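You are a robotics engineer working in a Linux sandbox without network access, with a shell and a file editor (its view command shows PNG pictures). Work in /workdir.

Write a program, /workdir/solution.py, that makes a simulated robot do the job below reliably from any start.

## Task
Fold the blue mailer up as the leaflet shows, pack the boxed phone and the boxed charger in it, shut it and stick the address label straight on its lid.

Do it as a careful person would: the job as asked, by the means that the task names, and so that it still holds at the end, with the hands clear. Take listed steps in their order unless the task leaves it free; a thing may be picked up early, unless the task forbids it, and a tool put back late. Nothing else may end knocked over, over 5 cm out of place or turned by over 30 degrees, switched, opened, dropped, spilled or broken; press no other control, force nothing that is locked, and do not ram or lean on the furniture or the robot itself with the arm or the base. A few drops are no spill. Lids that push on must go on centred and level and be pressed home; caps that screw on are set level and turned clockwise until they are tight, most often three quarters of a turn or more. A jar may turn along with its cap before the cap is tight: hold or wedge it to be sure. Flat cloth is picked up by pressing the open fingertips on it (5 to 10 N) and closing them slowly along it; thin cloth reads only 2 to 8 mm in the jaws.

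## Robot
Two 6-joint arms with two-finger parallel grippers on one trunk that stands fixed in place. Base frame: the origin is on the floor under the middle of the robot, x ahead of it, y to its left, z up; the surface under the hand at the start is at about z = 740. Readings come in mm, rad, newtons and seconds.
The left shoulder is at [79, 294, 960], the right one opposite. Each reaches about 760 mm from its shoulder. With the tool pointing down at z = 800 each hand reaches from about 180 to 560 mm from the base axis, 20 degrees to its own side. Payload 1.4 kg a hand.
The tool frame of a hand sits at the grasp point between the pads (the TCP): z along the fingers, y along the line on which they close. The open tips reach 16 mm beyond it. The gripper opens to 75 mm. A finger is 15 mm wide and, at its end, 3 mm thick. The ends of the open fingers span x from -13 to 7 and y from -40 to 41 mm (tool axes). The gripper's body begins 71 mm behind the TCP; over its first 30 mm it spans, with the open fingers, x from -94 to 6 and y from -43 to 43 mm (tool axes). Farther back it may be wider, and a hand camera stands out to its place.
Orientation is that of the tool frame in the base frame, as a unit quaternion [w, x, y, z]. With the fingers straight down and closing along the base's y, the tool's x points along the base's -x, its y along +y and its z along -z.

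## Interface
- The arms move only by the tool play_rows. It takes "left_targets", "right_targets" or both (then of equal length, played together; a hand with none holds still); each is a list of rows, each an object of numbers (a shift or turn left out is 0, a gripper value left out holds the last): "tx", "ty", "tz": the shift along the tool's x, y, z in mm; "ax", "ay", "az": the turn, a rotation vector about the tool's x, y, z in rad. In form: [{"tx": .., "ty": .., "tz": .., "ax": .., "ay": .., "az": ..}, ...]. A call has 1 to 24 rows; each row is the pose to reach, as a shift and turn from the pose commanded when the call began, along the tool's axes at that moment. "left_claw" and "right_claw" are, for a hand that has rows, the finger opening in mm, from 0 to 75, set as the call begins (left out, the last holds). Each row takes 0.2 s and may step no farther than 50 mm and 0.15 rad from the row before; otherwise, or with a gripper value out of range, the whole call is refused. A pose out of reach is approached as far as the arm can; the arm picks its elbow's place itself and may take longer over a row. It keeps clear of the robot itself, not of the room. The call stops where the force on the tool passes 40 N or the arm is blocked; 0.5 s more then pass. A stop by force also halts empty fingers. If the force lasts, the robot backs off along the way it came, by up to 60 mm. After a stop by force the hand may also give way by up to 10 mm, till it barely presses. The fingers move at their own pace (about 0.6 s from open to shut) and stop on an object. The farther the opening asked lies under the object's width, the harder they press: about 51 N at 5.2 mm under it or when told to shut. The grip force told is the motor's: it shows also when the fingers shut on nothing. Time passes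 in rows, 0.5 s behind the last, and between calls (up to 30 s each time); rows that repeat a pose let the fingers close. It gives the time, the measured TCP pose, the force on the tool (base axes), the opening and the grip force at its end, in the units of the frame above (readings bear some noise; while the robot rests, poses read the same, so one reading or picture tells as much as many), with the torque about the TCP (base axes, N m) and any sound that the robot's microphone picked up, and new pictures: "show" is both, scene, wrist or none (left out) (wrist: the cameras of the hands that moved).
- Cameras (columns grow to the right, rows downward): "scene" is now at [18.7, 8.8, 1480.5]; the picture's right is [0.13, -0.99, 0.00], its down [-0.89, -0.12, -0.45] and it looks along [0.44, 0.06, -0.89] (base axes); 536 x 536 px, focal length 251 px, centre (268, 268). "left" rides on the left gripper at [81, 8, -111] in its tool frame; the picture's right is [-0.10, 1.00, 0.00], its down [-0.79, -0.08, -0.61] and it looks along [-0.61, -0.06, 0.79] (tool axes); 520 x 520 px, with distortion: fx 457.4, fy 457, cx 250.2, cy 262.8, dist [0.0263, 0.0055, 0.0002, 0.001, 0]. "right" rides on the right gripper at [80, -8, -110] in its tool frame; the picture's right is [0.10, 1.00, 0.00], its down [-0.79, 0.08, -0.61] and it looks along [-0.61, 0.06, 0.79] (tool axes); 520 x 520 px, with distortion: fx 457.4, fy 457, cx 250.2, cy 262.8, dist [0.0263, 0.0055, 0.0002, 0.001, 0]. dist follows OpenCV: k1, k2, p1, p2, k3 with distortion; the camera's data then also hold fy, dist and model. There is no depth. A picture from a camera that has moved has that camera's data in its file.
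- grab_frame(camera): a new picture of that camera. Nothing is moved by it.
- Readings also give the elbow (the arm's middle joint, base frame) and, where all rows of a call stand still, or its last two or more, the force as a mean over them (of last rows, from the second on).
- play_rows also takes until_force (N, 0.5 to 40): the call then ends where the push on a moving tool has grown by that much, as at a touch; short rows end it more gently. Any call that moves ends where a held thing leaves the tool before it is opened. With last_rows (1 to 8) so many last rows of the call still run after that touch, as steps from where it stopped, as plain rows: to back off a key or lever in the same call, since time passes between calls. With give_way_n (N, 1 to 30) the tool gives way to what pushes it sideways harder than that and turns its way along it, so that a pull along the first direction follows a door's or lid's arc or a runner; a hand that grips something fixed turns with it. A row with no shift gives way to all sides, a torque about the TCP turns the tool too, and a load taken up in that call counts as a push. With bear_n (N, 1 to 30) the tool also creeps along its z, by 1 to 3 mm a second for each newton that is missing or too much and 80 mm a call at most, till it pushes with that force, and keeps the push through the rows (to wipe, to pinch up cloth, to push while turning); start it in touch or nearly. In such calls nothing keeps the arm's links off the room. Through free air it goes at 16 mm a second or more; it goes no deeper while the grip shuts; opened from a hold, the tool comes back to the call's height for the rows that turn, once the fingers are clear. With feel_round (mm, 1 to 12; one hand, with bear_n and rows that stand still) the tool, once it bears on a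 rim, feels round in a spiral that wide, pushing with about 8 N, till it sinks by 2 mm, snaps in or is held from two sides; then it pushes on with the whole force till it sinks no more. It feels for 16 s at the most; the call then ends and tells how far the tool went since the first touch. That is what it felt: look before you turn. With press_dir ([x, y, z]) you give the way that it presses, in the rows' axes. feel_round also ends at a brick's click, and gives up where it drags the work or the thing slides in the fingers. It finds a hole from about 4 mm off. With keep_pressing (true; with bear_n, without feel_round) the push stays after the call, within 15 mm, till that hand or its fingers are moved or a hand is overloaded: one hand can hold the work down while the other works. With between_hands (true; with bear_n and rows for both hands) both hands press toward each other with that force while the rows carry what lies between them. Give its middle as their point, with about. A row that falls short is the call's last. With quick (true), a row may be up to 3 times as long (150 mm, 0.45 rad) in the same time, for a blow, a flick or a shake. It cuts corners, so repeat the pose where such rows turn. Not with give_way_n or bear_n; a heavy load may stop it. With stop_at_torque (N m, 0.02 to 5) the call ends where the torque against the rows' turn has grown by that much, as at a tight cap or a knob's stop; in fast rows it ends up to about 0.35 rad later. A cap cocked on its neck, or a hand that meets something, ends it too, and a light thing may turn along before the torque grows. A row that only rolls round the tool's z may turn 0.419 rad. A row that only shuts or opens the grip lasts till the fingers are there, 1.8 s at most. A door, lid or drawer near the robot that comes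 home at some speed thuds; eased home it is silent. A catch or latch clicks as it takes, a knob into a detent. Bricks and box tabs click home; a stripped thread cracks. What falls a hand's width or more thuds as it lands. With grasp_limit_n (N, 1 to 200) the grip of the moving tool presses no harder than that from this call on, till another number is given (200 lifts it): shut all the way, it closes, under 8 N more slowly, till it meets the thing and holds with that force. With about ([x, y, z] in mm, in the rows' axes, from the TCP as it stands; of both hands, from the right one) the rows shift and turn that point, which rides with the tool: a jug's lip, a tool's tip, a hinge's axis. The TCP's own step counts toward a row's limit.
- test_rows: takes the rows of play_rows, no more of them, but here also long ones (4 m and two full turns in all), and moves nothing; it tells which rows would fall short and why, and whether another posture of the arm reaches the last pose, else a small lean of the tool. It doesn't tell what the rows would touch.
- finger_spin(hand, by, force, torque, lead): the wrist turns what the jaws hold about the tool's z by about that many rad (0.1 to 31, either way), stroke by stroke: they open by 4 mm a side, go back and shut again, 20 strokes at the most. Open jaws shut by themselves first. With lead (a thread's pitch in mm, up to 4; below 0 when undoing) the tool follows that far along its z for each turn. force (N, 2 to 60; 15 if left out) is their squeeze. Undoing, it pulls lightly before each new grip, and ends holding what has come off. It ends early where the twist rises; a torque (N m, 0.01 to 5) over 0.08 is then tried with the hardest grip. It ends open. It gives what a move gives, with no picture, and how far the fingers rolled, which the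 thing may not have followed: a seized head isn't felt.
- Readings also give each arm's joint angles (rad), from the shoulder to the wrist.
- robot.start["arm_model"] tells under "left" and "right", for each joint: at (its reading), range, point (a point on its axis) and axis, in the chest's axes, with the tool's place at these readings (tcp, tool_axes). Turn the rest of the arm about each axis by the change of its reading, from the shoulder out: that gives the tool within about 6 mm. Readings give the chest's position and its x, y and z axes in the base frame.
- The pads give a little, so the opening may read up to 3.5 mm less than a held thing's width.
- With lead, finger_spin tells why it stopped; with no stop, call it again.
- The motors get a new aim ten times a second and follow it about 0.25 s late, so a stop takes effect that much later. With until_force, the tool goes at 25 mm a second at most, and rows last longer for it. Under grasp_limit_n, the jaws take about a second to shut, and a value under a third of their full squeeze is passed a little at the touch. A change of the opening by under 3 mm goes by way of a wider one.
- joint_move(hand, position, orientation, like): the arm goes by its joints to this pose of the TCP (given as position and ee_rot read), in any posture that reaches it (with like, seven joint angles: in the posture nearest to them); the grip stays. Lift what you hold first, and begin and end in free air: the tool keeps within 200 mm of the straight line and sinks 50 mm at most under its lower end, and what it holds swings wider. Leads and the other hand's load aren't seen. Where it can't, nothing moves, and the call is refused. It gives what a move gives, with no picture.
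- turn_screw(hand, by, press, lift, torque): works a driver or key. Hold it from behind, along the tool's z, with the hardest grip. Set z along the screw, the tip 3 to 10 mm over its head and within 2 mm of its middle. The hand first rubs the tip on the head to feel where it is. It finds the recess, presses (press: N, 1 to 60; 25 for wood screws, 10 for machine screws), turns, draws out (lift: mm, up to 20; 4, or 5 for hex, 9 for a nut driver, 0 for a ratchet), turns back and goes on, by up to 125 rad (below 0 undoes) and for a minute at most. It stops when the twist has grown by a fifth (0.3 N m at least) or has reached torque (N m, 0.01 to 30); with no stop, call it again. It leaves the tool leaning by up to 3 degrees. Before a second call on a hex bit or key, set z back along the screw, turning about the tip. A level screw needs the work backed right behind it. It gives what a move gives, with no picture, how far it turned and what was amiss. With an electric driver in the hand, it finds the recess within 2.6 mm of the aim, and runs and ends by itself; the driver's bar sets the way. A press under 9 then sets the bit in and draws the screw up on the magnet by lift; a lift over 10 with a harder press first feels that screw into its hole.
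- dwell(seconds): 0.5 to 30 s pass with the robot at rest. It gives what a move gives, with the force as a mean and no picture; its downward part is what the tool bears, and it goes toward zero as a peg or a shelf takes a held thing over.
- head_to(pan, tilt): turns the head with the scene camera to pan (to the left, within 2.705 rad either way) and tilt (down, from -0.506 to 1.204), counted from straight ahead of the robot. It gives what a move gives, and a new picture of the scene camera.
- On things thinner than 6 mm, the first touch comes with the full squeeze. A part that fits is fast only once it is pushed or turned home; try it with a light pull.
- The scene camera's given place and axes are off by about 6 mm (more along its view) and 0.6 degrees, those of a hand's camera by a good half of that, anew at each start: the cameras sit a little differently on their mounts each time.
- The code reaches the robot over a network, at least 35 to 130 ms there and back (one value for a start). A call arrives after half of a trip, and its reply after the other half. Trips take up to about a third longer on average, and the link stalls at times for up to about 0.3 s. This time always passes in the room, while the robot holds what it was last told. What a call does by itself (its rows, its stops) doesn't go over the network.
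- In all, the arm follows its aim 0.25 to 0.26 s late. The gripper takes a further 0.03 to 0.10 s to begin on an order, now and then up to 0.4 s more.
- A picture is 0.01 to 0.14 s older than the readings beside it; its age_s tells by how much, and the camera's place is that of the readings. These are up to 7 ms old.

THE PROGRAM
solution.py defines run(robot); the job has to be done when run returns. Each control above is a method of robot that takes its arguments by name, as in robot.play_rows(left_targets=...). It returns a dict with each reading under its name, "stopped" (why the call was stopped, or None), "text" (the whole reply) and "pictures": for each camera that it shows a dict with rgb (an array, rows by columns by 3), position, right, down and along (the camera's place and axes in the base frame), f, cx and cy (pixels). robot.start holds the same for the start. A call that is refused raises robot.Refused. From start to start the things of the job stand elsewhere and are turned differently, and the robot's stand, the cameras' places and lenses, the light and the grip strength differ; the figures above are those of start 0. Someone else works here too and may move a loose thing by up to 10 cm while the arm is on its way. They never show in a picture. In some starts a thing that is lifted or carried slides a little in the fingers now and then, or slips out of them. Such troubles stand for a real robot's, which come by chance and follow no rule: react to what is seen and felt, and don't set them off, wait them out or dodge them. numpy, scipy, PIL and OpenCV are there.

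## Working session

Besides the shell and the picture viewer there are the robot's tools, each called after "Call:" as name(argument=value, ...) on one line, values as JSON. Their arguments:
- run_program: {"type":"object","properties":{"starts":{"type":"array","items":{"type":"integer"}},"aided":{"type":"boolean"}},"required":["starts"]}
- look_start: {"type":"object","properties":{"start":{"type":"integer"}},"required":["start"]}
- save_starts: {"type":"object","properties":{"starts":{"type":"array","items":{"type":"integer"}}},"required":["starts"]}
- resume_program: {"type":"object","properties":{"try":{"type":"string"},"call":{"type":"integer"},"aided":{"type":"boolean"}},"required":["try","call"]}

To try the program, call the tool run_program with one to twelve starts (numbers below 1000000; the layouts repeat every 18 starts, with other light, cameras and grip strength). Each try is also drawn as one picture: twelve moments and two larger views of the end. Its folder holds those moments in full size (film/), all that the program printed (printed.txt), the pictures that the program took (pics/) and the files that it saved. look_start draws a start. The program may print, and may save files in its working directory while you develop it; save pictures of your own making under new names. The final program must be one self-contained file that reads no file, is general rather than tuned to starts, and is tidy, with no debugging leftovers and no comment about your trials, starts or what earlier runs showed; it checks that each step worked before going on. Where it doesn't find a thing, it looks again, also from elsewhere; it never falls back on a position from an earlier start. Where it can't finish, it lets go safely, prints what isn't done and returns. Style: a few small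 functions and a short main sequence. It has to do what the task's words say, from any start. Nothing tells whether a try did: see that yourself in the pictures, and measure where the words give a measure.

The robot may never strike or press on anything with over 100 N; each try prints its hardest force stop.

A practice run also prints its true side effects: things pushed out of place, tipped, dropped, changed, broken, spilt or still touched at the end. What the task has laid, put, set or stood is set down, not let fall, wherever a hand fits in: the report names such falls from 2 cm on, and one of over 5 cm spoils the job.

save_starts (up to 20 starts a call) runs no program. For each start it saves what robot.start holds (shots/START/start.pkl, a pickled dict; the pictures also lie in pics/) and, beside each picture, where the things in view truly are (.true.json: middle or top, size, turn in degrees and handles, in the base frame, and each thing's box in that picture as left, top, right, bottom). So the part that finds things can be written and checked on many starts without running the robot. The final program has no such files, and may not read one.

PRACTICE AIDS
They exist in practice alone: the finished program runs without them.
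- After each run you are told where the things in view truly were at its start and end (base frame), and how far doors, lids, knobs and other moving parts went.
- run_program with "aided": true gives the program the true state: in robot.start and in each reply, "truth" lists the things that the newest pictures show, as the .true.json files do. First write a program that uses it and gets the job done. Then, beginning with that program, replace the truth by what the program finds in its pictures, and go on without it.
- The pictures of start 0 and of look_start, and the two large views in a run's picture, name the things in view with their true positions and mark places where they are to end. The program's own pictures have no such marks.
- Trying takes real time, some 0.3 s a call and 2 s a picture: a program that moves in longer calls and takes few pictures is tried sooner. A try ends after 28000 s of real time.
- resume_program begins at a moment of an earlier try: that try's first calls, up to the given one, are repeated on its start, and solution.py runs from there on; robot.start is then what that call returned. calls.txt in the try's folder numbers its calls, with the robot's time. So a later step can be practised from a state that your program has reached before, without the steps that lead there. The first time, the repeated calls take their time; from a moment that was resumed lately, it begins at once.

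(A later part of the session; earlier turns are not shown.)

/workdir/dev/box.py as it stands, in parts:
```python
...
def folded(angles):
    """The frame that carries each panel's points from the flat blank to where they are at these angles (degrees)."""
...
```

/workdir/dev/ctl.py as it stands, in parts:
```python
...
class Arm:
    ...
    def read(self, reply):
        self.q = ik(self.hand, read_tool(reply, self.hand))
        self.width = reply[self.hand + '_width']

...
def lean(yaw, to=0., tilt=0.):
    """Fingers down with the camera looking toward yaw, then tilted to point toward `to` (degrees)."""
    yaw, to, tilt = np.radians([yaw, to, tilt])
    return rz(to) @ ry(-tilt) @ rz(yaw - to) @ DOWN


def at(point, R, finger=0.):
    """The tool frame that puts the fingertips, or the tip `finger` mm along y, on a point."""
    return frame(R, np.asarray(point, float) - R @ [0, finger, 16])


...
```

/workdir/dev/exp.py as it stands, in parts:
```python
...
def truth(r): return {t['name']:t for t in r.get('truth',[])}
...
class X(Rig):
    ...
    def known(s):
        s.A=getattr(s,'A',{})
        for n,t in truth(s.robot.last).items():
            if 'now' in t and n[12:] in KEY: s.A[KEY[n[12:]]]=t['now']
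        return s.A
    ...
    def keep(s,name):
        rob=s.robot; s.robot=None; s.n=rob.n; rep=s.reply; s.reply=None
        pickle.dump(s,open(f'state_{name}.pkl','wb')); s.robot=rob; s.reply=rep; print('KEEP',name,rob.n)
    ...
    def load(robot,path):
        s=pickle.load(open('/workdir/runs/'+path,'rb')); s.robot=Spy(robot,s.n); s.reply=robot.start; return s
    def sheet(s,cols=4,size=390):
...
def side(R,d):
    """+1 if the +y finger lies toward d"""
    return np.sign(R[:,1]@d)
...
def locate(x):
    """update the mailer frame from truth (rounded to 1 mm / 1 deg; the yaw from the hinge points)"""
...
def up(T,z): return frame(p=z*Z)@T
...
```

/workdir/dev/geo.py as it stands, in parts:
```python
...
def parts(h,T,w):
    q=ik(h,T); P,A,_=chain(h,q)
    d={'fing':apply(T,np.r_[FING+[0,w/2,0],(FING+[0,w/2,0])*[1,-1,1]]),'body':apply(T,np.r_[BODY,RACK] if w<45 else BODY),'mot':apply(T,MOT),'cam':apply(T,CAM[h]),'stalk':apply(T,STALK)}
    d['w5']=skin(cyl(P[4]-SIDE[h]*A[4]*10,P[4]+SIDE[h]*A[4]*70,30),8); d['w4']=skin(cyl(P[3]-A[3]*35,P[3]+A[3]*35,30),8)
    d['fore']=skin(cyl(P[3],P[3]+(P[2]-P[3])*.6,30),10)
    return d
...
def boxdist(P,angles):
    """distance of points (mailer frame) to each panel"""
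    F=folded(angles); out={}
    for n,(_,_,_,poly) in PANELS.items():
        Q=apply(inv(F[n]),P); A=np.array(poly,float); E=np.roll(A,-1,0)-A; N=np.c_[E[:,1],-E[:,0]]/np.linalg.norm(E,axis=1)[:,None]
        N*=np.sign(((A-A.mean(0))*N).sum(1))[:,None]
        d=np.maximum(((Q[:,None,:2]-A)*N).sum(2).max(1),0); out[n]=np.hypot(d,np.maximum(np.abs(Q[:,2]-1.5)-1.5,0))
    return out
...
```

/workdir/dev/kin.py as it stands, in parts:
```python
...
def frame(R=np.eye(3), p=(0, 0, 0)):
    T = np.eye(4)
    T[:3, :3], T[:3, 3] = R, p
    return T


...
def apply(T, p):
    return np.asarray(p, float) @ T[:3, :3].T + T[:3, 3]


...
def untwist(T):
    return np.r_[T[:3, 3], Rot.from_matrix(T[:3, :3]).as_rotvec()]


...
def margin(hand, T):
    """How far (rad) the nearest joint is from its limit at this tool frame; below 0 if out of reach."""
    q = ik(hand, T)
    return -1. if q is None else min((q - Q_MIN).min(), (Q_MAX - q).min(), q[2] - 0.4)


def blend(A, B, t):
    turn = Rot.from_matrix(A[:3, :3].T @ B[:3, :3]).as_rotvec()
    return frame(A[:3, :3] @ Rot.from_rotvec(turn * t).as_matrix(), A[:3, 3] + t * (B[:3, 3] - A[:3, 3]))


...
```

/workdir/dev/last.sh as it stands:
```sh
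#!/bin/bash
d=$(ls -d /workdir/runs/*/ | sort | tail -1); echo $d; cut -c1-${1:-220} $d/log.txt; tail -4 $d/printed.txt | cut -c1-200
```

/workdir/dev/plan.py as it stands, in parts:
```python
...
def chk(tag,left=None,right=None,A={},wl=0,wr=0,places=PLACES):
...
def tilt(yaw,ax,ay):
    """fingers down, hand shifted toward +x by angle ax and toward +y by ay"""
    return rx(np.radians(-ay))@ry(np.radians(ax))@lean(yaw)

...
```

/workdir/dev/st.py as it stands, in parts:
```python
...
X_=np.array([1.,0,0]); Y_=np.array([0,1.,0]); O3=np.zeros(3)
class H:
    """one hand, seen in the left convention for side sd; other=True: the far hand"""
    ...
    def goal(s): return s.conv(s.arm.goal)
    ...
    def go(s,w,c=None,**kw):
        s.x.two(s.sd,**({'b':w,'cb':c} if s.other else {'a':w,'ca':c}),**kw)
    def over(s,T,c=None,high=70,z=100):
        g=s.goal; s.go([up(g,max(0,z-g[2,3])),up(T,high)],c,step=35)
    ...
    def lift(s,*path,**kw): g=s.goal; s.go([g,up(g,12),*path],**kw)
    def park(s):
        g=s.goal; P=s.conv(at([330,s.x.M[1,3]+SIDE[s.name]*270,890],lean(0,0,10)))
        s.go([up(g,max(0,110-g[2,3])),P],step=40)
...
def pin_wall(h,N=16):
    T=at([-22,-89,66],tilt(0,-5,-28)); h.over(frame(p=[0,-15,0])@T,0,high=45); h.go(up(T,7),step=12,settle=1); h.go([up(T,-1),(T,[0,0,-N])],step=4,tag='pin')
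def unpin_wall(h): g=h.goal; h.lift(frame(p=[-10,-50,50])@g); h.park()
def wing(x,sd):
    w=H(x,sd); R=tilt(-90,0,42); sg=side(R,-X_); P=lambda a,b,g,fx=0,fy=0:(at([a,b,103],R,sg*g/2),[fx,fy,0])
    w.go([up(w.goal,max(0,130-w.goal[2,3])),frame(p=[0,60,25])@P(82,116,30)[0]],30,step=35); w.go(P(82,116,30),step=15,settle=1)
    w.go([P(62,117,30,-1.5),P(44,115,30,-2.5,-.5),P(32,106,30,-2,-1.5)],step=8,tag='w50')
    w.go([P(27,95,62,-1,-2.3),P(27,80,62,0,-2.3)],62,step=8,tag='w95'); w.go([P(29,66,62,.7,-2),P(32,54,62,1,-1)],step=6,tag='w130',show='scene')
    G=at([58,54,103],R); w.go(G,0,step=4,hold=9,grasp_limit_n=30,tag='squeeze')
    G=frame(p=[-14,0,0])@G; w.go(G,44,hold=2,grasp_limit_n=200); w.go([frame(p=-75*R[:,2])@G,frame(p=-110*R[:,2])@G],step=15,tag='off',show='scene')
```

```bash
/workdir/dev/last.sh 190
```

```text
/workdir/runs/062_start0/
    located 176 [385.   31.3] -2.0 M[385, 31, 741] -2 t0 ro=90 rt=89 ri=91
180 pin        r [-15.3 -44.2   2.5] e[-3.3 -4.2 -1.5] f[ -0.9  -0.7 -16.3] w0 r15 | M[385, 31, 741] -2 t0 F=84 B=85 ro=90 rt=89 ri=91 
184 edge       l [-18.8 224.5   1. ] e[ 1.2 -1.7  1. ] f[-0.  -5.6 -2.2] w0 r6 | M[385, 31, 741] -2 t0 F=84 B=85 ro=90 rt=89 ri=91 
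185 a20        l [-18.8 191.5  45.7] e[  1.2 -26.9   1.4] f[ 0.1 -0.5  2.5] w0 r2 | M[385, 31, 741] -2 t0 F=84 B=85 ro=90 rt=89 ri=91 
186 a44        l [-19.3 167.1  89.6] e[  0.7 -22.8  -0.4] f[0.1 0.7 0.2] w0 r3 | M[385, 31, 741] -2 t0 F=84 B=85 ro=90 rt=89 ri=91 
187 rest       l [-24.6 237.6  24.1] e[-4.6 -1.7 -2.8] f[0.2 0.7 1.5] w0 r2 | M[385, 31, 741] -2 t0 F=84 B=85 ro=90 rt=89 ri=91 
191 edge       l [-17.6 224.    1.5] e[ 2.4 -2.2  1.5] f[-0.2 -5.7 -0.9] w0 r10 | M[385, 31, 741] -2 t0 F=84 B=85 ro=90 rt=89 ri=91 
192 a20        l [-18.  214.   44.6] e[ 2.  -4.4  0.4] f[-0.1 -5.3  0.2] w0 r6 | M[385, 31, 741] -2 t0 F=84 B=85 lo=8 lt=13 li=12 ro=90 rt=89 ri=91 
193 a44        l [-18.4 181.9  88. ] e[ 1.6 -8.  -2. ] f[-0.1 -2.9  1. ] w0 r6 | M[384, 31, 741] -2 t0 F=84 B=84 lo=25 lt=26 li=15 ro=90 rt=89 ri=91 
194 rest       l [-25.3 237.9  25.1] e[-5.3 -1.4 -1.8] f[0.3 0.3 1.7] w0 r1 | M[384, 31, 741] -2 t0 F=84 B=84 lo=8 lt=10 ro=90 rt=89 ri=91 
197 edge       l [-16.7 221.7   6.9] e[-0.7 -3.5  2.6] f[ 0.2 -3.4 -2.3] w0 r7 | M[384, 31, 741] -2 t0 F=84 B=84 lo=6 lt=14 li=3 ro=90 rt=89 ri=91 l.fing~inner+:1
198 a45        l [-14.4 180.5  82. ] e[ 1.6 -7.8  1.9] f[-0.1 -0.9 -1.3] w0 r5 | M[384, 31, 741] -2 t0 F=84 B=84 lo=30 lt=24 li=11 ro=90 rt=89 ri=91 l.fing~inner+:1
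199 a90        l [-13.8  87.6 105.6] e[ 2.2 -4.6  0.7] f[ 0.1 -0.5 -0.4] w0 r4 | M[384, 31, 741] -2 t0 F=84 B=84 lo=87 lt=17 li=5 ro=90 rt=89 ri=91 
200 open       l [-13.6  94.7  93.8] e[ 2.4 -4.3  1.6] f[ 0.  -0.7 -1.1] w60 r4 | M[384, 31, 741] -2 t0 F=84 B=84 lo=90 lt=32 li=12 ro=90 rt=89 ri=91 
201 flat       l [-14.4  78.5  61.6] e[ 1.6 -1.5 -0.6] f[ 0.  -0.8 -3.2] w60 r6 | M[384, 30, 741] -2 t0 F=84 B=84 lo=90 lt=81 li=12 ro=90 rt=89 ri=91 
202 down       l [-18.4  78.2  28.2] e[-2.4 -3.7 -1.2] f[ 0.   1.5 -1.1] w60 r5 | M[384, 30, 741] -2 t0 F=84 B=84 lo=90 lt=93 li=42 ro=90 rt=89 ri=91 
203 w24        l [-18.6  83.   29.4] e[-2.6 -1.  -0.6] f[ 0.9 -0.  -1.2] w27 r7 | M[384, 30, 741] -2 t0 F=84 B=84 lo=89 lt=92 li=66 ro=90 rt=89 ri=91 l.fing~outer+:1 l.fing~top+:2
204 shut       l [-16.9  89.3  31.4] e[-0.9 -0.7  1.4] f[ 0.5  0.4 -0.1] w8 r6 | M[384, 30, 741] -2 t0 F=84 B=84 lo=90 lt=69 li=111 ro=90 rt=89 ri=91 l.fing~front ear+:2 l.fing~outer+:0 l.fi
grip 31.8 8.5
205 drag       l [-24.6  91.1  23.8] e[-8.6  1.1 -0.2] f[  1.7   0.  -25.7] w8 r28 | M[384, 30, 741] -2 t0 F=84 B=84 lo=90 lt=70 li=110 ro=90 rt=89 ri=91 l.fing~front ear+:2 l.fing~outer+:1 
208 again      l [-17.2  89.6  31.8] e[-1.2 -0.4  1.8] f[ 0.1 -0.   0.4] w9 r2 | M[384, 30, 741] -2 t0 F=84 B=84 lo=90 lt=66 li=114 ro=90 rt=89 ri=91 l.fing~front ear+:2 l.fing~outer+:0 l.fi
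grip 16.6 8.8
   ! 209 ['heard: click']
209 drag       l [-21.9  90.7  19.4] e[-5.9  0.7 -4.6] f[ -0.4   0.6 -20.4] w9 r22 | M[384, 30, 741] -2 t0 F=84 B=84 lo=90 lt=85 li=96 ro=90 rt=89 ri=91 l.fing~front ear+:2 l.fing~outer+:0 l
211 loose      l [-17.2  88.   21. ] e[-1.8 -0.6 -1.6] f[-0.1  0.2  0.8] w22 r2 | M[384, 30, 741] -2 t0 F=84 B=84 lo=90 lt=84 li=95 ro=90 rt=89 ri=91 
215 press      l [-12.7  92.1  66. ] e[-4.7  2.1 -2. ] f[ -0.3   0.2 -20.1] w0 r15 | M[384, 30, 741] -2 t0 F=84 lo=90 lt=84 li=95 ro=90 rt=89 ri=91 
216 off        l [-32.7 161.  118.5] e[0.3 1.  0.5] f[-0.3 -0.1  0.2] w0 r6 | M[384, 30, 741] -2 t0 F=84 B=84 lo=90 lt=84 li=95 ro=90 rt=89 ri=91 
    located 220 [384.  30.] -2.0 M[384, 30, 741] -2 t0 lo=90 lt=84 li=95 ro=90 rt=89 ri=91
KEEP box 220
   pack boxed phone 0.21 318.0 -20
224 above      r [ 180.  -175.7   58.2] e[10.5  6.5 27.2] f[  4.7  -3.4 -13.4] w75 r17 | M[384, 30, 745] -2 t4 B=84 lt=84 rt=89 rw=-2 r.cam~lid:0 r.cam~tuck:0 r.cam~wing-:0
227 grip       r [ 175.4 -182.6   21.9] e[ 6.  -0.4 15.9] f[ 0.2  0.9 -4.9] w20 r12 | M[326, 46, 793] -17 t85 lt=84 rt=89 r.cam~lid:0 r.cam~wing-:0
230 carry      r [ 1.8  2.4 96.2] e[1.8 2.4 2.2] f[-0.3 -0.   0.1] w0 r11 | M[324, 50, 793] -17 t85 F=84 B=85 lt=84 rt=88 
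233 set        r [11.3  9.6 34.7] e[11.3  9.6 26.7] f[  0.3   2.3 -11. ] w0 r16 | M[309, 56, 793] -12 t90 F=91 B=90 lt=84 rt=88 r.body~lid:0 r.body~tuck:1
235 out        r [-20.1 -61.6 117.1] e[-0.1 -1.6 -1.9] f[-0.4 -0.1  1.8] w65 r7 | M[265, 58, 793] -7 t90 F=91 B=90 
    boxed phone [ 180.  -168.8    9. ] 45.0 0
    boxed charger [  -7.2 -309.4   10. ] 77.0 0
   pack boxed charger 0.23 349.0 -10
239 above      r [  -7.9 -309.3   28.9] e[-0.7  0.2 -1.1] f[ 0.3 -0.3 -0.4] w75 r7 | M[265, 58, 793] -7 t90 F=91 B=90 
242 grip       r [  -1.3 -308.3    6.2] e[5.9 1.1 1.2] f[-0.2 -0.   0.1] w45 r0 | M[265, 58, 793] -7 t90 F=91 B=90 
244 carry      r [-0.3  1.6 93.5] e[-0.3  1.6  0.5] f[-0.3 -0.1  2.1] w45 r8 | M[265, 58, 793] -7 t90 F=91 B=90 r.fing~tuck:3
247 set        r [-4.8 -6.3 14.7] e[ -4.8  -6.3 -11.3] f[-0.  -0.2  1.5] w45 r8 | M[265, 58, 793] -7 t90 F=91 B=90 
249 out        r [-19.8 -61.8 135.4] e[ 0.2 -1.8 -1.6] f[-0.5  0.1  1.7] w56 r8 | M[260, 56, 793] -5 t90 F=91 B=90 
    boxed phone [ 180.  -168.8    9. ] 45.0 0
    boxed charger [-8.8 -7.3 13. ] 179.0 0
    located 251 [260.2  56. ] -5.2 M[260, 56, 793] -5 t90 F=91 B=90
KEEP packed 251
255 pin        r [ -41.9 -141.8   32.5] e[-19.9 -52.8 -33.5] f[-0.3  0.6 -3.1] w0 r3 | M[261, 57, 793] -5 t90 F=91 B=90 r.body~wing-:0
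259 w50        l [ 31.7 103.8 101.7] e[-15.3  -2.2  -1.3] f[ 0.1 -1.5 -1.3] w30 r3 | M[261, 57, 793] -5 t90 F=91 B=90 l.fing~wing+:0 r.body~wing-:0
260 w95        l [ 55.4  70.6 107. ] e[-2.6 -9.4  4. ] f[0.2 0.2 0.2] w62 r7 | M[277, 29, 793] -2 t90 F=91 B=90 r.body~wing-:0
261 w130       l [ 69.6  47.8 110.4] e[ 6.6 -6.2  7.4] f[ 1.2 -1.4 -3. ] w62 r3 | M[288, 8, 793] 0 t90 F=91 B=90 l.body~tuck:0 r.body~wing-:1
262 squeeze    l [ 61.9  54.6 107.2] e[3.9 0.6 4.2] f[-0.5 -0.7 -0.9] w0 r2 | M[277, 2, 793] 8 t90 F=91 B=90 l.fing~lid:0 l.fing~tuck:0 l.fing~wing+:0 l.body~tuck:0 r.body~wing-:0
264 off        l [ 45.1 131.1 186.7] e[1.1 3.5 2. ] f[ 0.5 -1.7 -2.4] w43 r3 | M[277, 2, 793] 8 t90 F=91 B=90 r.body~wing-:0
    located 268 [276.8   2.4] 7.5 M[277, 2, 793] 8 t90 F=91 B=90
KEEP wing1 268
```

```bash
cd /workdir/dev; cat >> st.py <<'E'
def clear(x,T,w=75):
    if margin('right',x.M@T)<0: return -1
    P=np.vstack([v[::3] for v in geo.parts('right',x.M@T,w).values()]); P=apply(inv(x.M),P)
    return min(d.min() for d in geo.boxdist(P,x.known()).values())
def pack(x,name,level):
    h=H(x,1,True)
    for k in range(2):
        t=truth(x.robot.grab_frame(camera='scene'))[name]; c=apply(inv(x.M),[*t['centre'][:2],744])
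        w=t['size'][0]; yaw=t['yaw']+90-np.degrees(untwist(x.M)[5]); best=[]
        for y in (yaw,yaw+180):
            for tl in (0,10,-10,20,-20):
                R=lambda a:lean(a)@ry(np.radians(tl)); G=at(c+[0,0,abs(tl)*.1],R(y)); P=at([0,0,7+level+abs(tl)*.1],R(90))
                m=min(margin('right',x.M@T) for T in (G,up(G,100),P,up(P,100)))
                if m>.1 and min(clear(x,G),clear(x,up(G,80)))>25: best.append((min(m,.25)-abs(tl)*.002,y,tl,G,P))
        if best: break
        T=at([*c[:2],19],lean(10,10,22)); h.over(T,30,high=60,z=120); h.go(up(T,8),step=15,settle=1); h.go([up(T,-1),(T,[0,0,-7])],step=4,tag='top')
        D=frame(p=[-110,-25,0]); h.go([(blend(T,D@T,.1),[-3,-1,-7]),(D@T,[-3,-1,-7])],step=12,tag='drag'); h.go([h.pose,up(h.pose,70)]); h.park()
    m,y,tl,G,P=max(best,key=lambda b:b[0]); print('   pack',name,m,y,tl)
    h.over(G,75,high=80,z=120); h.go(up(G,25),step=20,settle=1,show='wrist',tag='above'); h.go(G,step=10,settle=1)
    h.go(G,0,hold=5,grasp_limit_n=25,tag='grip'); F=[0,0,t['size'][1]/60]
    h.go([(up(G,20),F),(up(G,100),F),(frame(p=[-25,-120,100-level])@P,F),(up(P,85-level),F)],step=25,settle=1,tag='carry')
    h.go((up(P,8),F),step=15,settle=1); h.go([(up(P,-1),[0,0,-2])],step=3,tag='set')
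    h.go(P,w+9,hold=3,grasp_limit_n=200); h.go([up(P,90),frame(p=[-30,-120,110])@P],step=20,tag='out',show='scene')
E
cat > ../solution.py <<'E'
import sys; sys.path.insert(0,'/workdir/dev')
from st import *
QUIET+=['lfe','lbe','rfe','rbe','lo','ro','li','ri','lt','rt']
def goods(x):
    for n,t in truth(x.robot.last).items():
        if 'boxed' in n: print('   ',n,apply(inv(x.M),t['centre']),t['yaw'],t['tilt'])
def run(robot):
    x=X.load(robot,'062_start0/state_box.pkl')
    try:
        locate(x); sd=1; w=H(x,sd); h=H(x,sd,True)
        if x.A[('top',1)]<78: return
        pack(x,'boxed phone',0); goods(x); pack(x,'boxed charger',19); goods(x); h.park(); locate(x); x.keep('packed')
        pin_wall(h); wing(x,1); w.park(); unpin_wall(h); locate(x); x.keep('wing1')
    finally: x.sheet()
E
```

```text
(no output)
```

Call:
resume_program(try="062_start0", call=220, aided=true)

```text
start 0: the program crashed; ended at 577 s after 45 calls; force stops 0; side effects: pc mailer right roll is still touched; pc mailer right dust is still touched; boxed phone was let fall 4 cm into its place; picture: runs/063_start0/film.png
truly, at the start (base frame, mm): blue mailer middle [376.0, 36.0, 741.0], turned -86.0 degrees; boxed phone middle [547.0, -158.0, 749.0], turned 46.0 degrees; blue mailer inside top [380.0, 37.0, 743.0], turned -86.0 degrees; boxed charger middle [366.0, -279.0, 750.0], turned 77.0 degrees; address label middle [414.0, 384.0, 815.0], turned -90.0 degrees; blue mailer left wall top middle [363.0, 196.0, 741.0], turned to -0.0 degrees (shut 90.0, open 0.0); blue mailer left outer wall middle [366.0, 161.0, 741.0], turned to -0.0 degrees (shut 90.0, open 0.0); blue mailer left inner wall middle [360.0, 229.0, 741.0], turned to -0.0 degrees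 (shut 90.0, open 0.0); blue mailer left front ear middle [286.0, 142.0, 741.0], turned to -0.0 degrees (shut 90.0, open 0.0); blue mailer left back ear middle [448.0, 155.0, 741.0], turned to 0.0 degrees (shut 90.0, open 0.0); blue mailer front wall middle [293.0, 30.0, 741.0], turned to 0.0 degrees (shut 90.0, open 0.0); blue mailer right front ear middle [303.0, -82.0, 741.0], turned to -0.0 degrees (shut 90.0, open 0.0); blue mailer back wall middle [459.0, 43.0, 741.0], turned to -0.0 degrees (shut 90.0, open 0.0); blue mailer left lid wing middle [531.0, 154.0, 741.0], turned to 0.0 degrees (shut 90.0, open 0.0); label feeder middle [457.0, 384.0, 777.0], turned -90.0 degrees; blue mailer right inner wall middle [391.0, -157.0, 741.0], turned to -0.0 degrees (shut 90.0, open 0.0)
truly, at the end (base frame, mm): blue mailer middle [340.0, 252.0, 746.0], turned -119.0 degrees; boxed phone middle [381.0, 63.0, 749.0], turned 177.0 degrees; blue mailer inside top [343.0, 250.0, 748.0], turned -119.0 degrees; boxed charger middle [384.0, 27.0, 769.0], turned 177.0 degrees; address label middle [414.0, 384.0, 815.0], turned -90.0 degrees; blue mailer right wall top middle [295.0, 170.0, 805.0], turned to 88.3 degrees (shut 90.0, open 0.0); blue mailer right outer wall middle [294.0, 168.0, 773.0], turned to 89.5 degrees (shut 90.0, open 0.0); blue mailer right inner wall middle [298.0, 175.0, 774.0], turned to 91.0 degrees (shut 90.0, open 0.0); blue mailer right front ear middle [268.0, 187.0, 774.0], turned to 89.4 degrees (shut 90.0, open 0.0); blue mailer left wall top middle [381.0, 328.0, 814.0], turned to 88.7 degrees (shut 90.0, open 0.0); blue mailer lid middle [393.0, 216.0, 858.0], turned to -4.0 degrees (shut 90.0, open 0.0); blue mailer left lid wing middle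 [443.0, 308.0, 864.0], turned to -0.0 degrees (shut 90.0, open 0.0); blue mailer front wall middle [291.0, 277.0, 777.0], turned to 84.3 degrees (shut 90.0, open 0.0); blue mailer tuck flap middle [401.0, 207.0, 935.0], turned to -0.6 degrees (shut 90.0, open 0.0); blue mailer back wall middle [386.0, 225.0, 778.0], turned to 85.5 degrees (shut 90.0, open 0.0); blue mailer left inner wall middle [380.0, 326.0, 783.0], turned to 90.6 degrees (shut 90.0, open 0.0)
truly, parts that move: blue mailer left wall top turns from 90 (shut) to 0 (open) degrees: -0 at the start, -0.6 to 93.3 on the way, 88.7 at the end; blue mailer left outer wall turns from 90 (shut) to 0 (open) degrees: -0 at the start, -0 to 90.4 on the way, 89.5 at the end; blue mailer left inner wall turns from 90 (shut) to 0 (open) degrees: -0 at the start, -0.3 to 110.6 on the way, 90.6 at the end; blue mailer left front ear turns from 90 (shut) to 0 (open) degrees: -0 at the start, -0 to 90.5 on the way, 89.4 at the end; blue mailer left back ear turns from 90 (shut) to 0 (open) degrees: 0 at the start, 0 to 90.3 on the way, 89.4 at the end; blue mailer front wall turns from 90 (shut) to 0 (open) degrees: 0 at the start, 0 to 84.3 on the way, 84.3 at the end; blue mailer right front ear turns from 90 (shut) to 0 (open) degrees: -0 at the start, -0 to 89.4 on the way, 89.4 at the end; blue mailer back wall turns from 90 (shut) to 0 (open) degrees: -0 at the start, -0 to 85.5 on the way, 85.5 at the end
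Traceback (most recent call last):
  File "solution.py", line 13, in run
    pin_wall(h); wing(x,1); w.park(); unpin_wall(h); locate(x); x.keep('wing1')
    ~~~~~~~~^^^
  File "/workdir/dev/st.py", line 235, in pin_wall
    T=at([-22,-89,66],tilt(0,-5,-28)); h.over(frame(p=[0,-15,0])@T,0,high=45); h.go(up(T,7),step=12,settle=1); h.go([up(T,-1),(T,[0,0,-N])],step=4,tag='pin')
                                                                                                               ~~~~^^^^^^^^^^^^^^^^^^^^^^^^^^^^^^^^^^^^^^^^^^
  File "/workdir/dev/st.py", line 16, in go
    s.x.two(s.sd,**({'b':w,'cb':c} if s.other else {'a':w,'ca':c}),**kw)
    ~~~~~~~^^^^^^^^^^^^^^^^^^^^^^^^^^^^^^^^^^^^^^^^^^^^^^^^^^^^^^^^^^^^^
  File "/workdir/dev/exp.py", line 66, in two
    if sd>0: s.go(left=a,right=b,cl=ca,cr=cb,**kw)
             ~~~~^^^^^^^^^^^^^^^^^^^^^^^^^^^^^^^^^
  File "/workdir/dev/exp.py", line 62, in go
    s.move(P,claw={h:c for h,c in (('left',cl),('right',cr)) if c is not None},**kw)
    ~~~~~~^^^^^^^^^^^^^^^^^^^^^^^^^^^^^^^^^^^^^^^^^^^^^^^^^^^^^^^^^^^^^^^^^^^^^^^^^^
  File "/workdir/dev/ctl.py", line 141, in move
    self.play({hand: path[k:k + 24] for hand, path in aims.items()}, show=show if k + 24 >= count and not settle else 'none', **claws, **options)
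    ~~~~~~~~~^^^^^^^^^^^^^^^^^^^^^^^^^^^^^^^^^^^^^^^^^^^^^^^^^^^^^^^^^^^^^^^^^^^^^^^^^^^^^^^^^^^^^^^^^^^^^^^^^^^^^^^^^^^^^^^^^^^^^^^^^^^^^^^^^^^^
  File "/workdir/dev/exp.py", line 29, in play
    Rig.play(s,aims,**o)
    ~~~~~~~~^^^^^^^^^^^^
  File "/workdir/dev/ctl.py", line 116, in play
    raise RuntimeError('out of reach')
RuntimeError: out of reach
```

```bash
/workdir/dev/last.sh 190
```

```text
/workdir/runs/063_start0/
    located 221 [384.  30.] -2.0 M[384, 30, 741] -2 t0 
226 top        r [ 169.3 -181.4   21.4] e[-0.2  0.8  2.4] f[ 0.2 -0.  -7.7] w30 r7 | M[384, 30, 741] -2 t0 B=84 
227 drag       r [  61.7 -209.3   21.5] e[ 2.3 -2.1  2.5] f[-3.2 -0.9 -7.1] w30 r9 | M[384, 30, 741] -2 t0 B=84 
   pack boxed phone 0.23 317.0 -10
233 above      r [  65.  -208.7   28.8] e[ 0.7  0.2 -1.2] f[ 0.3 -0.  -1.3] w75 r5 | M[384, 30, 741] -2 t0 F=84 B=84 
236 grip       r [  64.  -207.6    4.1] e[-0.3  1.2 -0.9] f[-0.1 -0.1  0.2] w56 r3 | M[384, 30, 741] -2 t0 F=84 B=84 
239 carry      r [ 0.7  1.3 94.6] e[0.7 1.3 1.6] f[ 0.2 -0.  -0. ] w56 r6 | M[342, 210, 741] -25 t0 F=84 rw=2 
242 set        r [-3.  27.2 50. ] e[-3.  27.2 43. ] f[  4.9  -1.2 -19.6] w56 r19 | M[340, 252, 749] -28 t6 F=84 Lid=12 rw=5 r.fing~lid:0 r.fing~wing+:0 r.body~lid:0 r.body~tuck:0 r.body~wing
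244 out        r [ -30.  -121.   116.2] e[ 0.  -1.  -1.8] f[-0.5  0.   2.1] w65 r7 | M[339, 249, 741] -29 t0 F=84 B=86 
    boxed phone [-4.1 32.9  9. ] 177.0 0
    boxed charger [  -7.2 -309.4   10. ] 77.0 0
   pack boxed charger 0.23 349.0 -10
248 above      r [  -8.  -309.6   28.8] e[-0.8 -0.2 -1.2] f[ 0.1 -0.2  1. ] w75 r6 | M[339, 249, 741] -29 t0 F=84 B=86 
251 grip       r [  -3.1 -308.7    8. ] e[4.1 0.7 3. ] f[ 0.3  0.1 -2.2] w45 r2 | M[339, 249, 741] -29 t0 F=84 B=86 
254 carry      r [-0.7  1.  92.7] e[-0.7  1.  -0.3] f[ 0.1 -0.2  0.1] w45 r3 | M[339, 249, 741] -29 t0 F=84 B=86 
257 set        r [-0.5 -3.  27.3] e[-0.5 -3.   1.3] f[ 0.1  0.2 -3. ] w45 r5 | M[339, 249, 741] -29 t0 F=84 B=86 
259 out        r [ -29.4 -121.2  137.1] e[ 0.6 -1.2  0.1] f[-0.   0.4 -0.6] w55 r7 | M[339, 249, 741] -29 t0 F=84 B=86 
    boxed phone [-4.1 32.9  9. ] 177.0 0
    boxed charger [ 0.1 -3.  29. ] 177.0 0
    located 261 [339.1 248.9] -29.4 M[339, 249, 741] -29 t0 F=84 B=86
KEEP packed 261
   ! 265 ["right hand out of reach, approached as far as the arm can: row 4 (row 4: the arm would meet the robot's body; short by 11.0 mm and 0.035 rad)"]
    ~~~~~~~~^^^^^^^^^^^^
  File "/workdir/dev/ctl.py", line 116, in play
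    raise RuntimeError('out of reach')
RuntimeError: out of reach
```

```bash
cd /workdir/dev; python3 - <<'E'
s=open('st.py').read()
s=s.replace("h.go([(up(G,20),F),(up(G,100),F),(frame(p=[-25,-120,100-level])@P,F),(up(P,85-level),F)],step=25,settle=1,tag='carry')",
"V=[-50,-235,125]; h.go([(up(G,20),F),(up(G,100),F),(frame(G[:3,:3],V),F),(frame(P[:3,:3],V),F),(frame(p=[-20,-60,95-level])@P,F),(up(P,85-level),F)],step=25,settle=1,tag='carry')")
s=s.replace("h.go([up(P,90),frame(p=[-30,-120,110])@P],step=20,tag='out',show='scene')","h.go([up(P,90),frame(p=[-20,-60,100])@P,frame(P[:3,:3],V),frame(lean(0),V)],step=25,tag='out',show='scene')")
open('st.py','w').write(s)
E
```

```text
(no output)
```

Call:
resume_program(try="062_start0", call=220, aided=true)

```text
start 0: the program ran to its end; ended at 612 s after 60 calls; force stops 0; side effects: none; picture: runs/064_start0/film.png
truly, at the start (base frame, mm): blue mailer middle [376.0, 36.0, 741.0], turned -86.0 degrees; boxed phone middle [547.0, -158.0, 749.0], turned 46.0 degrees; blue mailer inside top [380.0, 37.0, 743.0], turned -86.0 degrees; boxed charger middle [366.0, -279.0, 750.0], turned 77.0 degrees; address label middle [414.0, 384.0, 815.0], turned -90.0 degrees; blue mailer left wall top middle [363.0, 196.0, 741.0], turned to -0.0 degrees (shut 90.0, open 0.0); blue mailer left outer wall middle [366.0, 161.0, 741.0], turned to -0.0 degrees (shut 90.0, open 0.0); blue mailer left inner wall middle [360.0, 229.0, 741.0], turned to -0.0 degrees (shut 90.0, open 0.0); blue mailer left front ear middle [286.0, 142.0, 741.0], turned to -0.0 degrees (shut 90.0, open 0.0); blue mailer left back ear middle [448.0, 155.0, 741.0], turned to 0.0 degrees (shut 90.0, open 0.0); blue mailer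 front wall middle [293.0, 30.0, 741.0], turned to 0.0 degrees (shut 90.0, open 0.0); blue mailer right front ear middle [303.0, -82.0, 741.0], turned to -0.0 degrees (shut 90.0, open 0.0); blue mailer back wall middle [459.0, 43.0, 741.0], turned to -0.0 degrees (shut 90.0, open 0.0); blue mailer left lid wing middle [531.0, 154.0, 741.0], turned to 0.0 degrees (shut 90.0, open 0.0); label feeder middle [457.0, 384.0, 777.0], turned -90.0 degrees; blue mailer right inner wall middle [391.0, -157.0, 741.0], turned to -0.0 degrees (shut 90.0, open 0.0)
truly, at the end (base frame, mm): blue mailer middle [337.0, 42.0, 741.0], turned -66.0 degrees; boxed phone middle [337.0, 40.0, 752.0], turned -157.0 degrees; blue mailer inside top [341.0, 43.0, 743.0], turned -66.0 degrees; boxed charger middle [337.0, 38.0, 772.0], turned -157.0 degrees; address label middle [414.0, 384.0, 815.0], turned -90.0 degrees; blue mailer left lid wing middle [346.0, 160.0, 854.0], turned to 1.3 degrees (shut 90.0, open 0.0); blue mailer left wall top middle [301.0, 124.0, 805.0], turned to 89.0 degrees (shut 90.0, open 0.0); label feeder middle [457.0, 384.0, 777.0], turned -90.0 degrees; blue mailer left outer wall middle [300.0, 127.0, 773.0], turned to 89.5 degrees (shut 90.0, open 0.0); blue mailer right wall top middle [373.0, -41.0, 805.0], turned to 89.6 degrees (shut 90.0, open 0.0); blue mailer right lid wing middle [431.0, -32.0, 854.0], turned to -1.4 degrees (shut 90.0, open 0.0); blue mailer right inner wall middle [372.0, -37.0, 774.0], turned to 89.7 degrees (shut 90.0, open 0.0); blue mailer tuck flap middle [391.0, 65.0, 932.0], turned to 1.4 degrees (shut 90.0, open 0.0); blue mailer lid middle [389.0, 64.0, 854.0], turned to 0.8 degrees (shut 90.0, open 0.0); blue mailer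 back wall middle [386.0, 63.0, 773.0], turned to 87.2 degrees (shut 90.0, open 0.0); blue mailer front wall middle [287.0, 20.0, 773.0], turned to 83.5 degrees (shut 90.0, open 0.0)
truly, parts that move: blue mailer left wall top turns from 90 (shut) to 0 (open) degrees: -0 at the start, -0 to 89.1 on the way, 89 at the end; blue mailer left outer wall turns from 90 (shut) to 0 (open) degrees: -0 at the start, -0 to 89.5 on the way, 89.5 at the end; blue mailer left inner wall turns from 90 (shut) to 0 (open) degrees: -0 at the start, -0 to 90.4 on the way, 90.4 at the end; blue mailer left front ear turns from 90 (shut) to 0 (open) degrees: -0 at the start, -0 to -0 on the way, -0 at the end; blue mailer left back ear turns from 90 (shut) to 0 (open) degrees: 0 at the start, 0 to 0 on the way, 0 at the end; blue mailer front wall turns from 90 (shut) to 0 (open) degrees: 0 at the start, 0 to 84.3 on the way, 83.5 at the end; blue mailer right front ear turns from 90 (shut) to 0 (open) degrees: -0 at the start, -0 to -0 on the way, -0 at the end; blue mailer back wall turns from 90 (shut) to 0 (open) degrees: -0 at the start, -0 to 87.2 on the way, 87.2 at the end
```

```bash
/workdir/dev/last.sh 190
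```

```text
/workdir/runs/064_start0/
    located 221 [384.  30.] -2.0 M[384, 30, 741] -2 t0 
226 top        r [ 168.1 -182.8   21.4] e[-1.4 -0.6  2.4] f[ 0.3  0.1 -7.7] w30 r7 | M[384, 30, 741] -2 t0 B=84 
227 drag       r [  60.3 -210.4   21.5] e[ 0.8 -3.2  2.5] f[-2.6 -0.8 -8.1] w30 r9 | M[384, 30, 741] -2 t0 B=84 
   pack boxed phone 0.23 318.0 -10
233 above      r [  63.6 -208.7   28.6] e[-0.7  0.2 -1.4] f[ 0.4 -0.1 -0.9] w75 r3 | M[384, 30, 741] -2 t0 F=84 B=84 
236 grip       r [  64.  -207.6    3.8] e[-0.3  1.3 -1.2] f[ 0.1 -0.1 -0.3] w56 r3 | M[384, 30, 741] -2 t0 F=84 B=84 
239 carry      r [-0.5  1.9 94.2] e[-0.5  1.9  1.2] f[ 0.4  0.  -0.5] w56 r1 | M[384, 30, 741] -2 t0 F=84 B=84 
242 set        r [-0.6 -2.8  6.7] e[-0.6 -2.8 -0.3] f[ 0.1  0.3 -3.1] w56 r8 | M[384, 30, 741] -2 t0 F=84 B=84 Lid=-5 
245 out        r [ -50.5 -235.4  106.6] e[-0.5 -0.4 -2.4] f[ 0.1 -0.4  1.7] w65 r8 | M[384, 30, 741] -2 t0 F=83 B=83 
    boxed phone [-0.  1. 12.] 178.0 0
    boxed charger [  -7.2 -309.4   10. ] 77.0 0
   pack boxed charger 0.23 349.0 -10
249 above      r [  -8.7 -310.7   28.3] e[-1.5 -1.2 -1.7] f[-0.1 -0.3  2.6] w75 r6 | M[384, 30, 741] -2 t0 F=83 
252 grip       r [  -4.8 -309.     4.6] e[ 2.4  0.4 -0.4] f[ 0.   0.  -0.8] w46 r2 | M[384, 30, 741] -2 t0 F=83 
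255 carry      r [-1.5  1.3 93.4] e[-1.5  1.3  0.4] f[ 0.1 -0.4  1.6] w46 r8 | M[384, 30, 741] -2 t0 F=83 B=83 
258 set        r [-1.3 -2.  26.4] e[-1.3 -2.   0.4] f[ 0.4  0.2 -3.4] w46 r6 | M[384, 30, 741] -2 t0 F=83 B=83 Lid=-2 
261 out        r [ -50.8 -235.6  107.8] e[-0.8 -0.6 -1.2] f[ 0.2 -0.3  0.3] w56 r1 | M[384, 30, 741] -2 t0 F=83 B=83 Lid=-2 
    boxed phone [-0.  1. 12.] 178.0 0
    boxed charger [-2.  -1.1 32. ] 178.0 0
    located 263 [384.4  30. ] -2.0 M[384, 30, 741] -2 t0 F=83 Lid=-2
KEEP packed 263
267 pin        r [-22.2 -92.7  65.6] e[-0.2 -3.7 -0.4] f[ -0.    0.5 -15.9] w0 r11 | M[384, 30, 742] -2 t0 F=83 B=83 Lid=-2 
271 w50        l [ 44.6 107.3 106.8] e[-2.4  1.3  3.8] f[-1.2 -2.8 -2.5] w30 r8 | M[366, 36, 745] 9 t2 F=83 B=86 Lid=6 lw=6 rw=-7 r.fing~wing-:2
272 w95        l [ 61.   74.7 121.3] e[ 3.  -5.3 18.3] f[ 2.  -5.  -8.7] w62 r9 | M[361, 35, 754] 11 t8 F=83 B=87 Lid=5 r.fing~wing-:4
273 w130       l [ 76.4  48.1 133.2] e[13.4 -5.9 30.2] f[  3.   -5.2 -12.2] w62 r12 | M[362, 33, 765] 11 t14 F=83 B=87 Lid=3 rw=-3 
274 squeeze    l [ 60.9  52.5 117.1] e[ 2.9 -1.5 14.1] f[ 0.3 -1.2 -3.3] w0 r3 | M[364, 32, 769] 11 t17 F=83 B=87 lw=2 rw=-2 l.fing~lid:0 l.fing~tuck:0 l.fing~wing+:0 l.body~tuck:4
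276 off        l [ 44.1 128.7 185.6] e[0.1 1.1 0.8] f[-0.3  0.3  1.7] w44 r7 | M[339, 35, 774] 24 t21 F=83 B=87 
    located 280 [337.   41.6] 23.5 M[337, 42, 741] 24 t0 F=84 B=87
KEEP wing1 280
```

```bash
cd /workdir/dev; cat > t.py <<'E'
from plan import *
A0={'front':84,'back':85}
for s in (1,-1): A0.update({('front ear',s):90,('back ear',s):90,('outer',s):90,('top',s):88,('inner',s):92})
FLIP=np.diag([1.,-1,1,1]); PL=[(376,36),(360,-15),(420,10),(400,130)]
for hy,ax,ay in ((0,-33,-15),(20,-25,-25),(45,-20,-30),(60,-15,-35)):
    Hd=at([-8,-22,42],tilt(hy,ax,ay)); print(hy,ax,ay)
    for (a,b,w,ang) in ((31,54,62,135),):
        R=tilt(-90,0,42); T=at([a,b,103],R,np.sign(R[:,1]@[-1,0,0])*w/2); A={**A0,('wing',1):ang,('wing',-1):0}
        chk(f'w{ang}',T,Hd,A,wl=w,places=PL); A={**A0,('wing',-1):ang,('wing',1):90}
        chk(f'w{ang}',FLIP@Hd@FLIP,FLIP@T@FLIP,A,wr=w,places=PL)
def TK(tau,beta,flip,lid=0,r=33,y=-48):
    A={**A0,'lid':lid,'tuck':tau,('wing',1):90,('wing',-1):90}; F=folded(A)['tuck']; b=np.radians(beta)
    z=np.array([-np.sin(b),np.cos(b),0]); yy=np.array([0,0,flip*1.]); R=np.c_[np.cross(yy,z),yy,z]
    return F@at([215+r,y,1.5],R),A
for hy,ax,ay in ((-45,-20,35),(-70,-8,42),(-90,-5,45)):
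    Hd=at([-8,25,42],tilt(hy,ax,ay)); print(hy,ax,ay)
    for tau,lid in ((0,0),(45,-5),(80,-10)):
        T,A=TK(tau,45,1,lid); chk(f't{tau}',Hd,T,A,places=PL)
E
python3 t.py | cut -c1-190 | sed 's/[rl].fing~wing.:0//;s/r.fing~tuck:0//'
```

```text
0 -33 -15
w135      lm 0.84 0.89 0.83 0.58 rm 0.95 0.73 1.01 1.14 plate[50, 36, 92, 72] | fing~body:51 fing~w5:58 |  l.body~tuck:0
w135      lm 0.72 0.83 0.95 0.60 plate[50, 36, 92, 72] rm 0.90 0.86 0.86 0.83 | body~fing:51 w5~fing:60 | l.body~wing+:2  r.body~tuck:0
20 -25 -25
w135      lm 0.84 0.89 0.83 0.58 rm 0.96 0.75 1.04 1.25 plate[63, 48, 106, 87] | fing~body:51 fing~w5:66 |  l.body~tuck:0
w135      lm 0.75 0.84 0.99 0.69 plate[63, 48, 106, 87] rm 0.90 0.86 0.86 0.83 | body~fing:51 body~body:66 | l.body~wing+:0  r.body~tuck:0
45 -20 -30
w135      lm 0.84 0.89 0.83 0.58 rm 0.98 0.77 1.07 1.23 | fing~body:43 fing~fing:50 |  l.body~tuck:0
w135      lm 0.78 0.86 1.02 0.73 rm 0.90 0.86 0.86 0.83 | body~fing:43 fing~fing:50 | l.body~wing+:0  r.body~tuck:0
60 -15 -35
w135      lm 0.84 0.89 0.83 0.58 rm 0.97 0.78 1.08 1.25 | fing~fing:53 fing~body:54 |  l.body~tuck:0
w135      lm 0.79 0.85 1.03 0.77 rm 0.90 0.86 0.86 0.83 | fing~fing:53 body~fing:54 | l.body~wing+:0  r.body~tuck:0
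-45 -20 35
t0        lm 0.72 0.78 0.96 0.70 rm 0.60 0.57 0.40 0.34 |  | l.body~wing+:0 
t45       lm 0.72 0.78 0.96 0.70 rm 0.91 0.76 0.92 1.10 | body~fing:69 fing~fing:75 | l.body~wing+:0 
t80       lm 0.72 0.78 0.96 0.70 rm 0.50 0.33 0.59 0.75 | body~fing:50 fing~fing:62 | l.body~tuck:0 l.body~wing+:0 
-70 -8 42
t0        lm 0.82 0.85 0.98 0.85 rm 0.60 0.57 0.40 0.34 |  | l.fing~wing+:2 l.body~wing+:0 l.mot~wing+:5 
t45       lm 0.82 0.85 0.98 0.85 rm 0.91 0.76 0.92 1.10 | body~fing:78 fing~fing:78 | l.fing~wing+:6 l.body~wing+:0 l.mot~wing+:4 
t80       lm 0.82 0.85 0.98 0.85 rm 0.50 0.33 0.59 0.75 | body~fing:59 fing~fing:64 | l.body~tuck:0 l.body~wing+:0 
-90 -5 45
t0        lm 0.79 0.81 0.90 0.78 rm 0.60 0.57 0.40 0.34 |  | l.fing~wing+:1 l.body~wing+:0 l.mot~wing+:6 
t45       lm 0.79 0.81 0.90 0.78 rm 0.91 0.76 0.92 1.10 | body~fing:73 | l.fing~wing+:6 l.body~wing+:0 
t80       lm 0.79 0.81 0.90 0.78 rm 0.50 0.33 0.59 0.75 | body~fing:68 body~body:68 | l.body~tuck:6 l.body~wing+:0 
```

```bash
cd /workdir/dev; cat >> st.py <<'E'
def pin_goods(h,N=20):
    T=at([-8,-18,42],tilt(0,-35,-7)); h.over(frame(p=[-45,0,0])@T,0,high=70); h.go([frame(p=[-12,0,30])@T,up(T,7)],step=15,settle=1); h.go([up(T,-1),(T,[0,0,-N])],step=4,tag='pin')
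def unpin_goods(h): g=h.goal; h.lift(frame(p=[-15,0,35])@g,frame(p=[-50,0,70])@g,frame(p=[-55,-130,80])@g); h.park()
def wing(x,sd):
    w=H(x,sd); R=tilt(-90,0,47); sg=side(R,-X_); P=lambda a,b,g,fx=0,fy=0:(at([a,b,100],R,sg*g/2),[fx,fy,0])
    w.go([up(w.goal,max(0,130-w.goal[2,3])),frame(p=[0,60,25])@P(82,116,30)[0]],30,step=35); w.go(P(82,116,30),step=15,settle=1)
    w.go([P(62,117,30,-1.5),P(44,113,30,-2.5,-.5),P(32,104,30,-2,-1.5)],step=8,tag='w50')
    w.go([P(27,95,62,-1,-2.3),P(27,80,62,0,-2.3)],62,step=8,tag='w95'); w.go([P(29,66,62,.7,-2),P(32,56,62,1,-1)],step=6,tag='w130',show='scene')
    G=at([58,56,100],R); w.go(G,0,step=4,hold=9,grasp_limit_n=30,tag='squeeze')
    G=frame(p=[-14,0,0])@G; w.go(G,44,hold=2,grasp_limit_n=200); w.go([frame(p=-75*R[:,2])@G,frame(p=[-30,110,50])@G],step=15,tag='off',show='scene')
def pin_wall(h,N=20):
    T=at([-15,-89,66],tilt(0,-5,-30)); h.over(frame(p=[-15,-25,0])@T,0,high=45); h.go(up(T,7),step=12,settle=1); h.go([up(T,-1),(T,[0,0,-N])],step=4,tag='pin')
def TKF(tau,lid,back=85): return folded({'back':back,'lid':lid,'tuck':tau})['tuck']
def tuck(x,y=-35,r=33):
    w=H(x,1,True); z=np.array([-1,1,0])/2**.5; R0=np.c_[np.cross(Z,z),Z,z]; R=lambda t,l=0:TKF(t,l)[:3,:3]@R0
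    P=lambda t,l:(TKF(t,l)@at([215+r,y,1.5],R0),[0,0,0,0,-150*min(1,t/15),0])
    A=P(0,0)[0]; w.go([frame(p=[-60,-150,10])@A,frame(p=[0,-60,35])@A],36,step=30); w.go(A,step=15,settle=1,tag='astride')
    w.go(A,0,hold=4,grasp_limit_n=45,tag='pinch'); w.go([P(15,0),P(40,-3)],step=8,tag='t40'); w.go([P(60,-5),P(82,-6)],step=8,tag='t82',show='scene')
    def Q(t,l,hand,g,f): F=TKF(t,l); return (at(apply(F,[215+r+4,y,0]),R(hand,l),-g/2),f*F[:3,2])
    w.go(Q(86,-5,72,30,3),30,step=5,hold=1,grasp_limit_n=200,tag='open'); w.go([Q(100,-3,62,55,3.5),Q(120,-3,55,55,4)],55,step=6,tag='t120'); w.go(Q(140,-5,55,55,4),step=6,tag='t140')
    w.go([Q(110,0,50,55,1),Q(80,0,45,55,0),frame(p=[-45,-40,30])@Q(70,0,40,55,0)[0]],step=12,tag='off',show='scene')
def shut(x,y=0):
    w=H(x,1,True)
    def V(lid,phi,g,f=1.,back=20,fx=0):
        F=folded({'back':85,'lid':lid})['lid']; R=tilt(90,-phi,-12); return (at(apply(F,[215-back,y,0]),R,side(R,X_)*g/2),f*2*F[:3,2]+fx*X_)
    A=V(-3,0,75,0)[0]; w.go([frame(p=[-40,-60,60])@A,frame(p=[3,0,50])@A],75,step=25); w.go(frame(p=[3,0,0])@A,step=15,settle=1,tag='astride')
    w.go([V(10,0,75),V(25,0,75),V(40,0,75),V(53,0,75)],step=10,tag='l53',show='scene')
    w.go(V(54,10,45),45,step=5,tag='w45'); w.go([V(55,25,45,fx=1.5)],step=5,tag='phi25'); w.go([V(56,30,29,fx=2.5)],29,step=4,hold=1,tag='w29',show='scene')
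    w.go([V(64,35,29,fx=2.5),V(73,40,29,fx=2)],step=6,tag='l73',show='scene')
    w.go([V(76,15,60,1.5)],60,step=6,tag='open'); w.go([V(85,0,60,2),V(95,-5,60,3)],step=6,tag='l95'); w.go(V(96,-5,60,7),step=4,hold=2,tag='home',show='scene')
    w.lift(up(w.goal,90),step=10,tag='off',show='scene')
E
cat > ../solution.py <<'E'
import sys; sys.path.insert(0,'/workdir/dev')
from st import *
QUIET+=['lfe','lbe','rfe','rbe','lo','ro','li','ri','lt','rt']
def run(robot):
    x=X.load(robot,'064_start0/state_packed.pkl')
    try:
        locate(x)
        for sd in (1,-1):
            w=H(x,sd); h=H(x,sd,True)
            pin_goods(h); wing(x,sd); w.park(); unpin_goods(h); locate(x)
            if x.A[('wing',sd)]<60: return
        x.keep('wings'); pin_wall(h); tuck(x); x.keep('tuck'); shut(x); x.keep('shut')
    finally: x.sheet()
E
```

```text
(no output)
```

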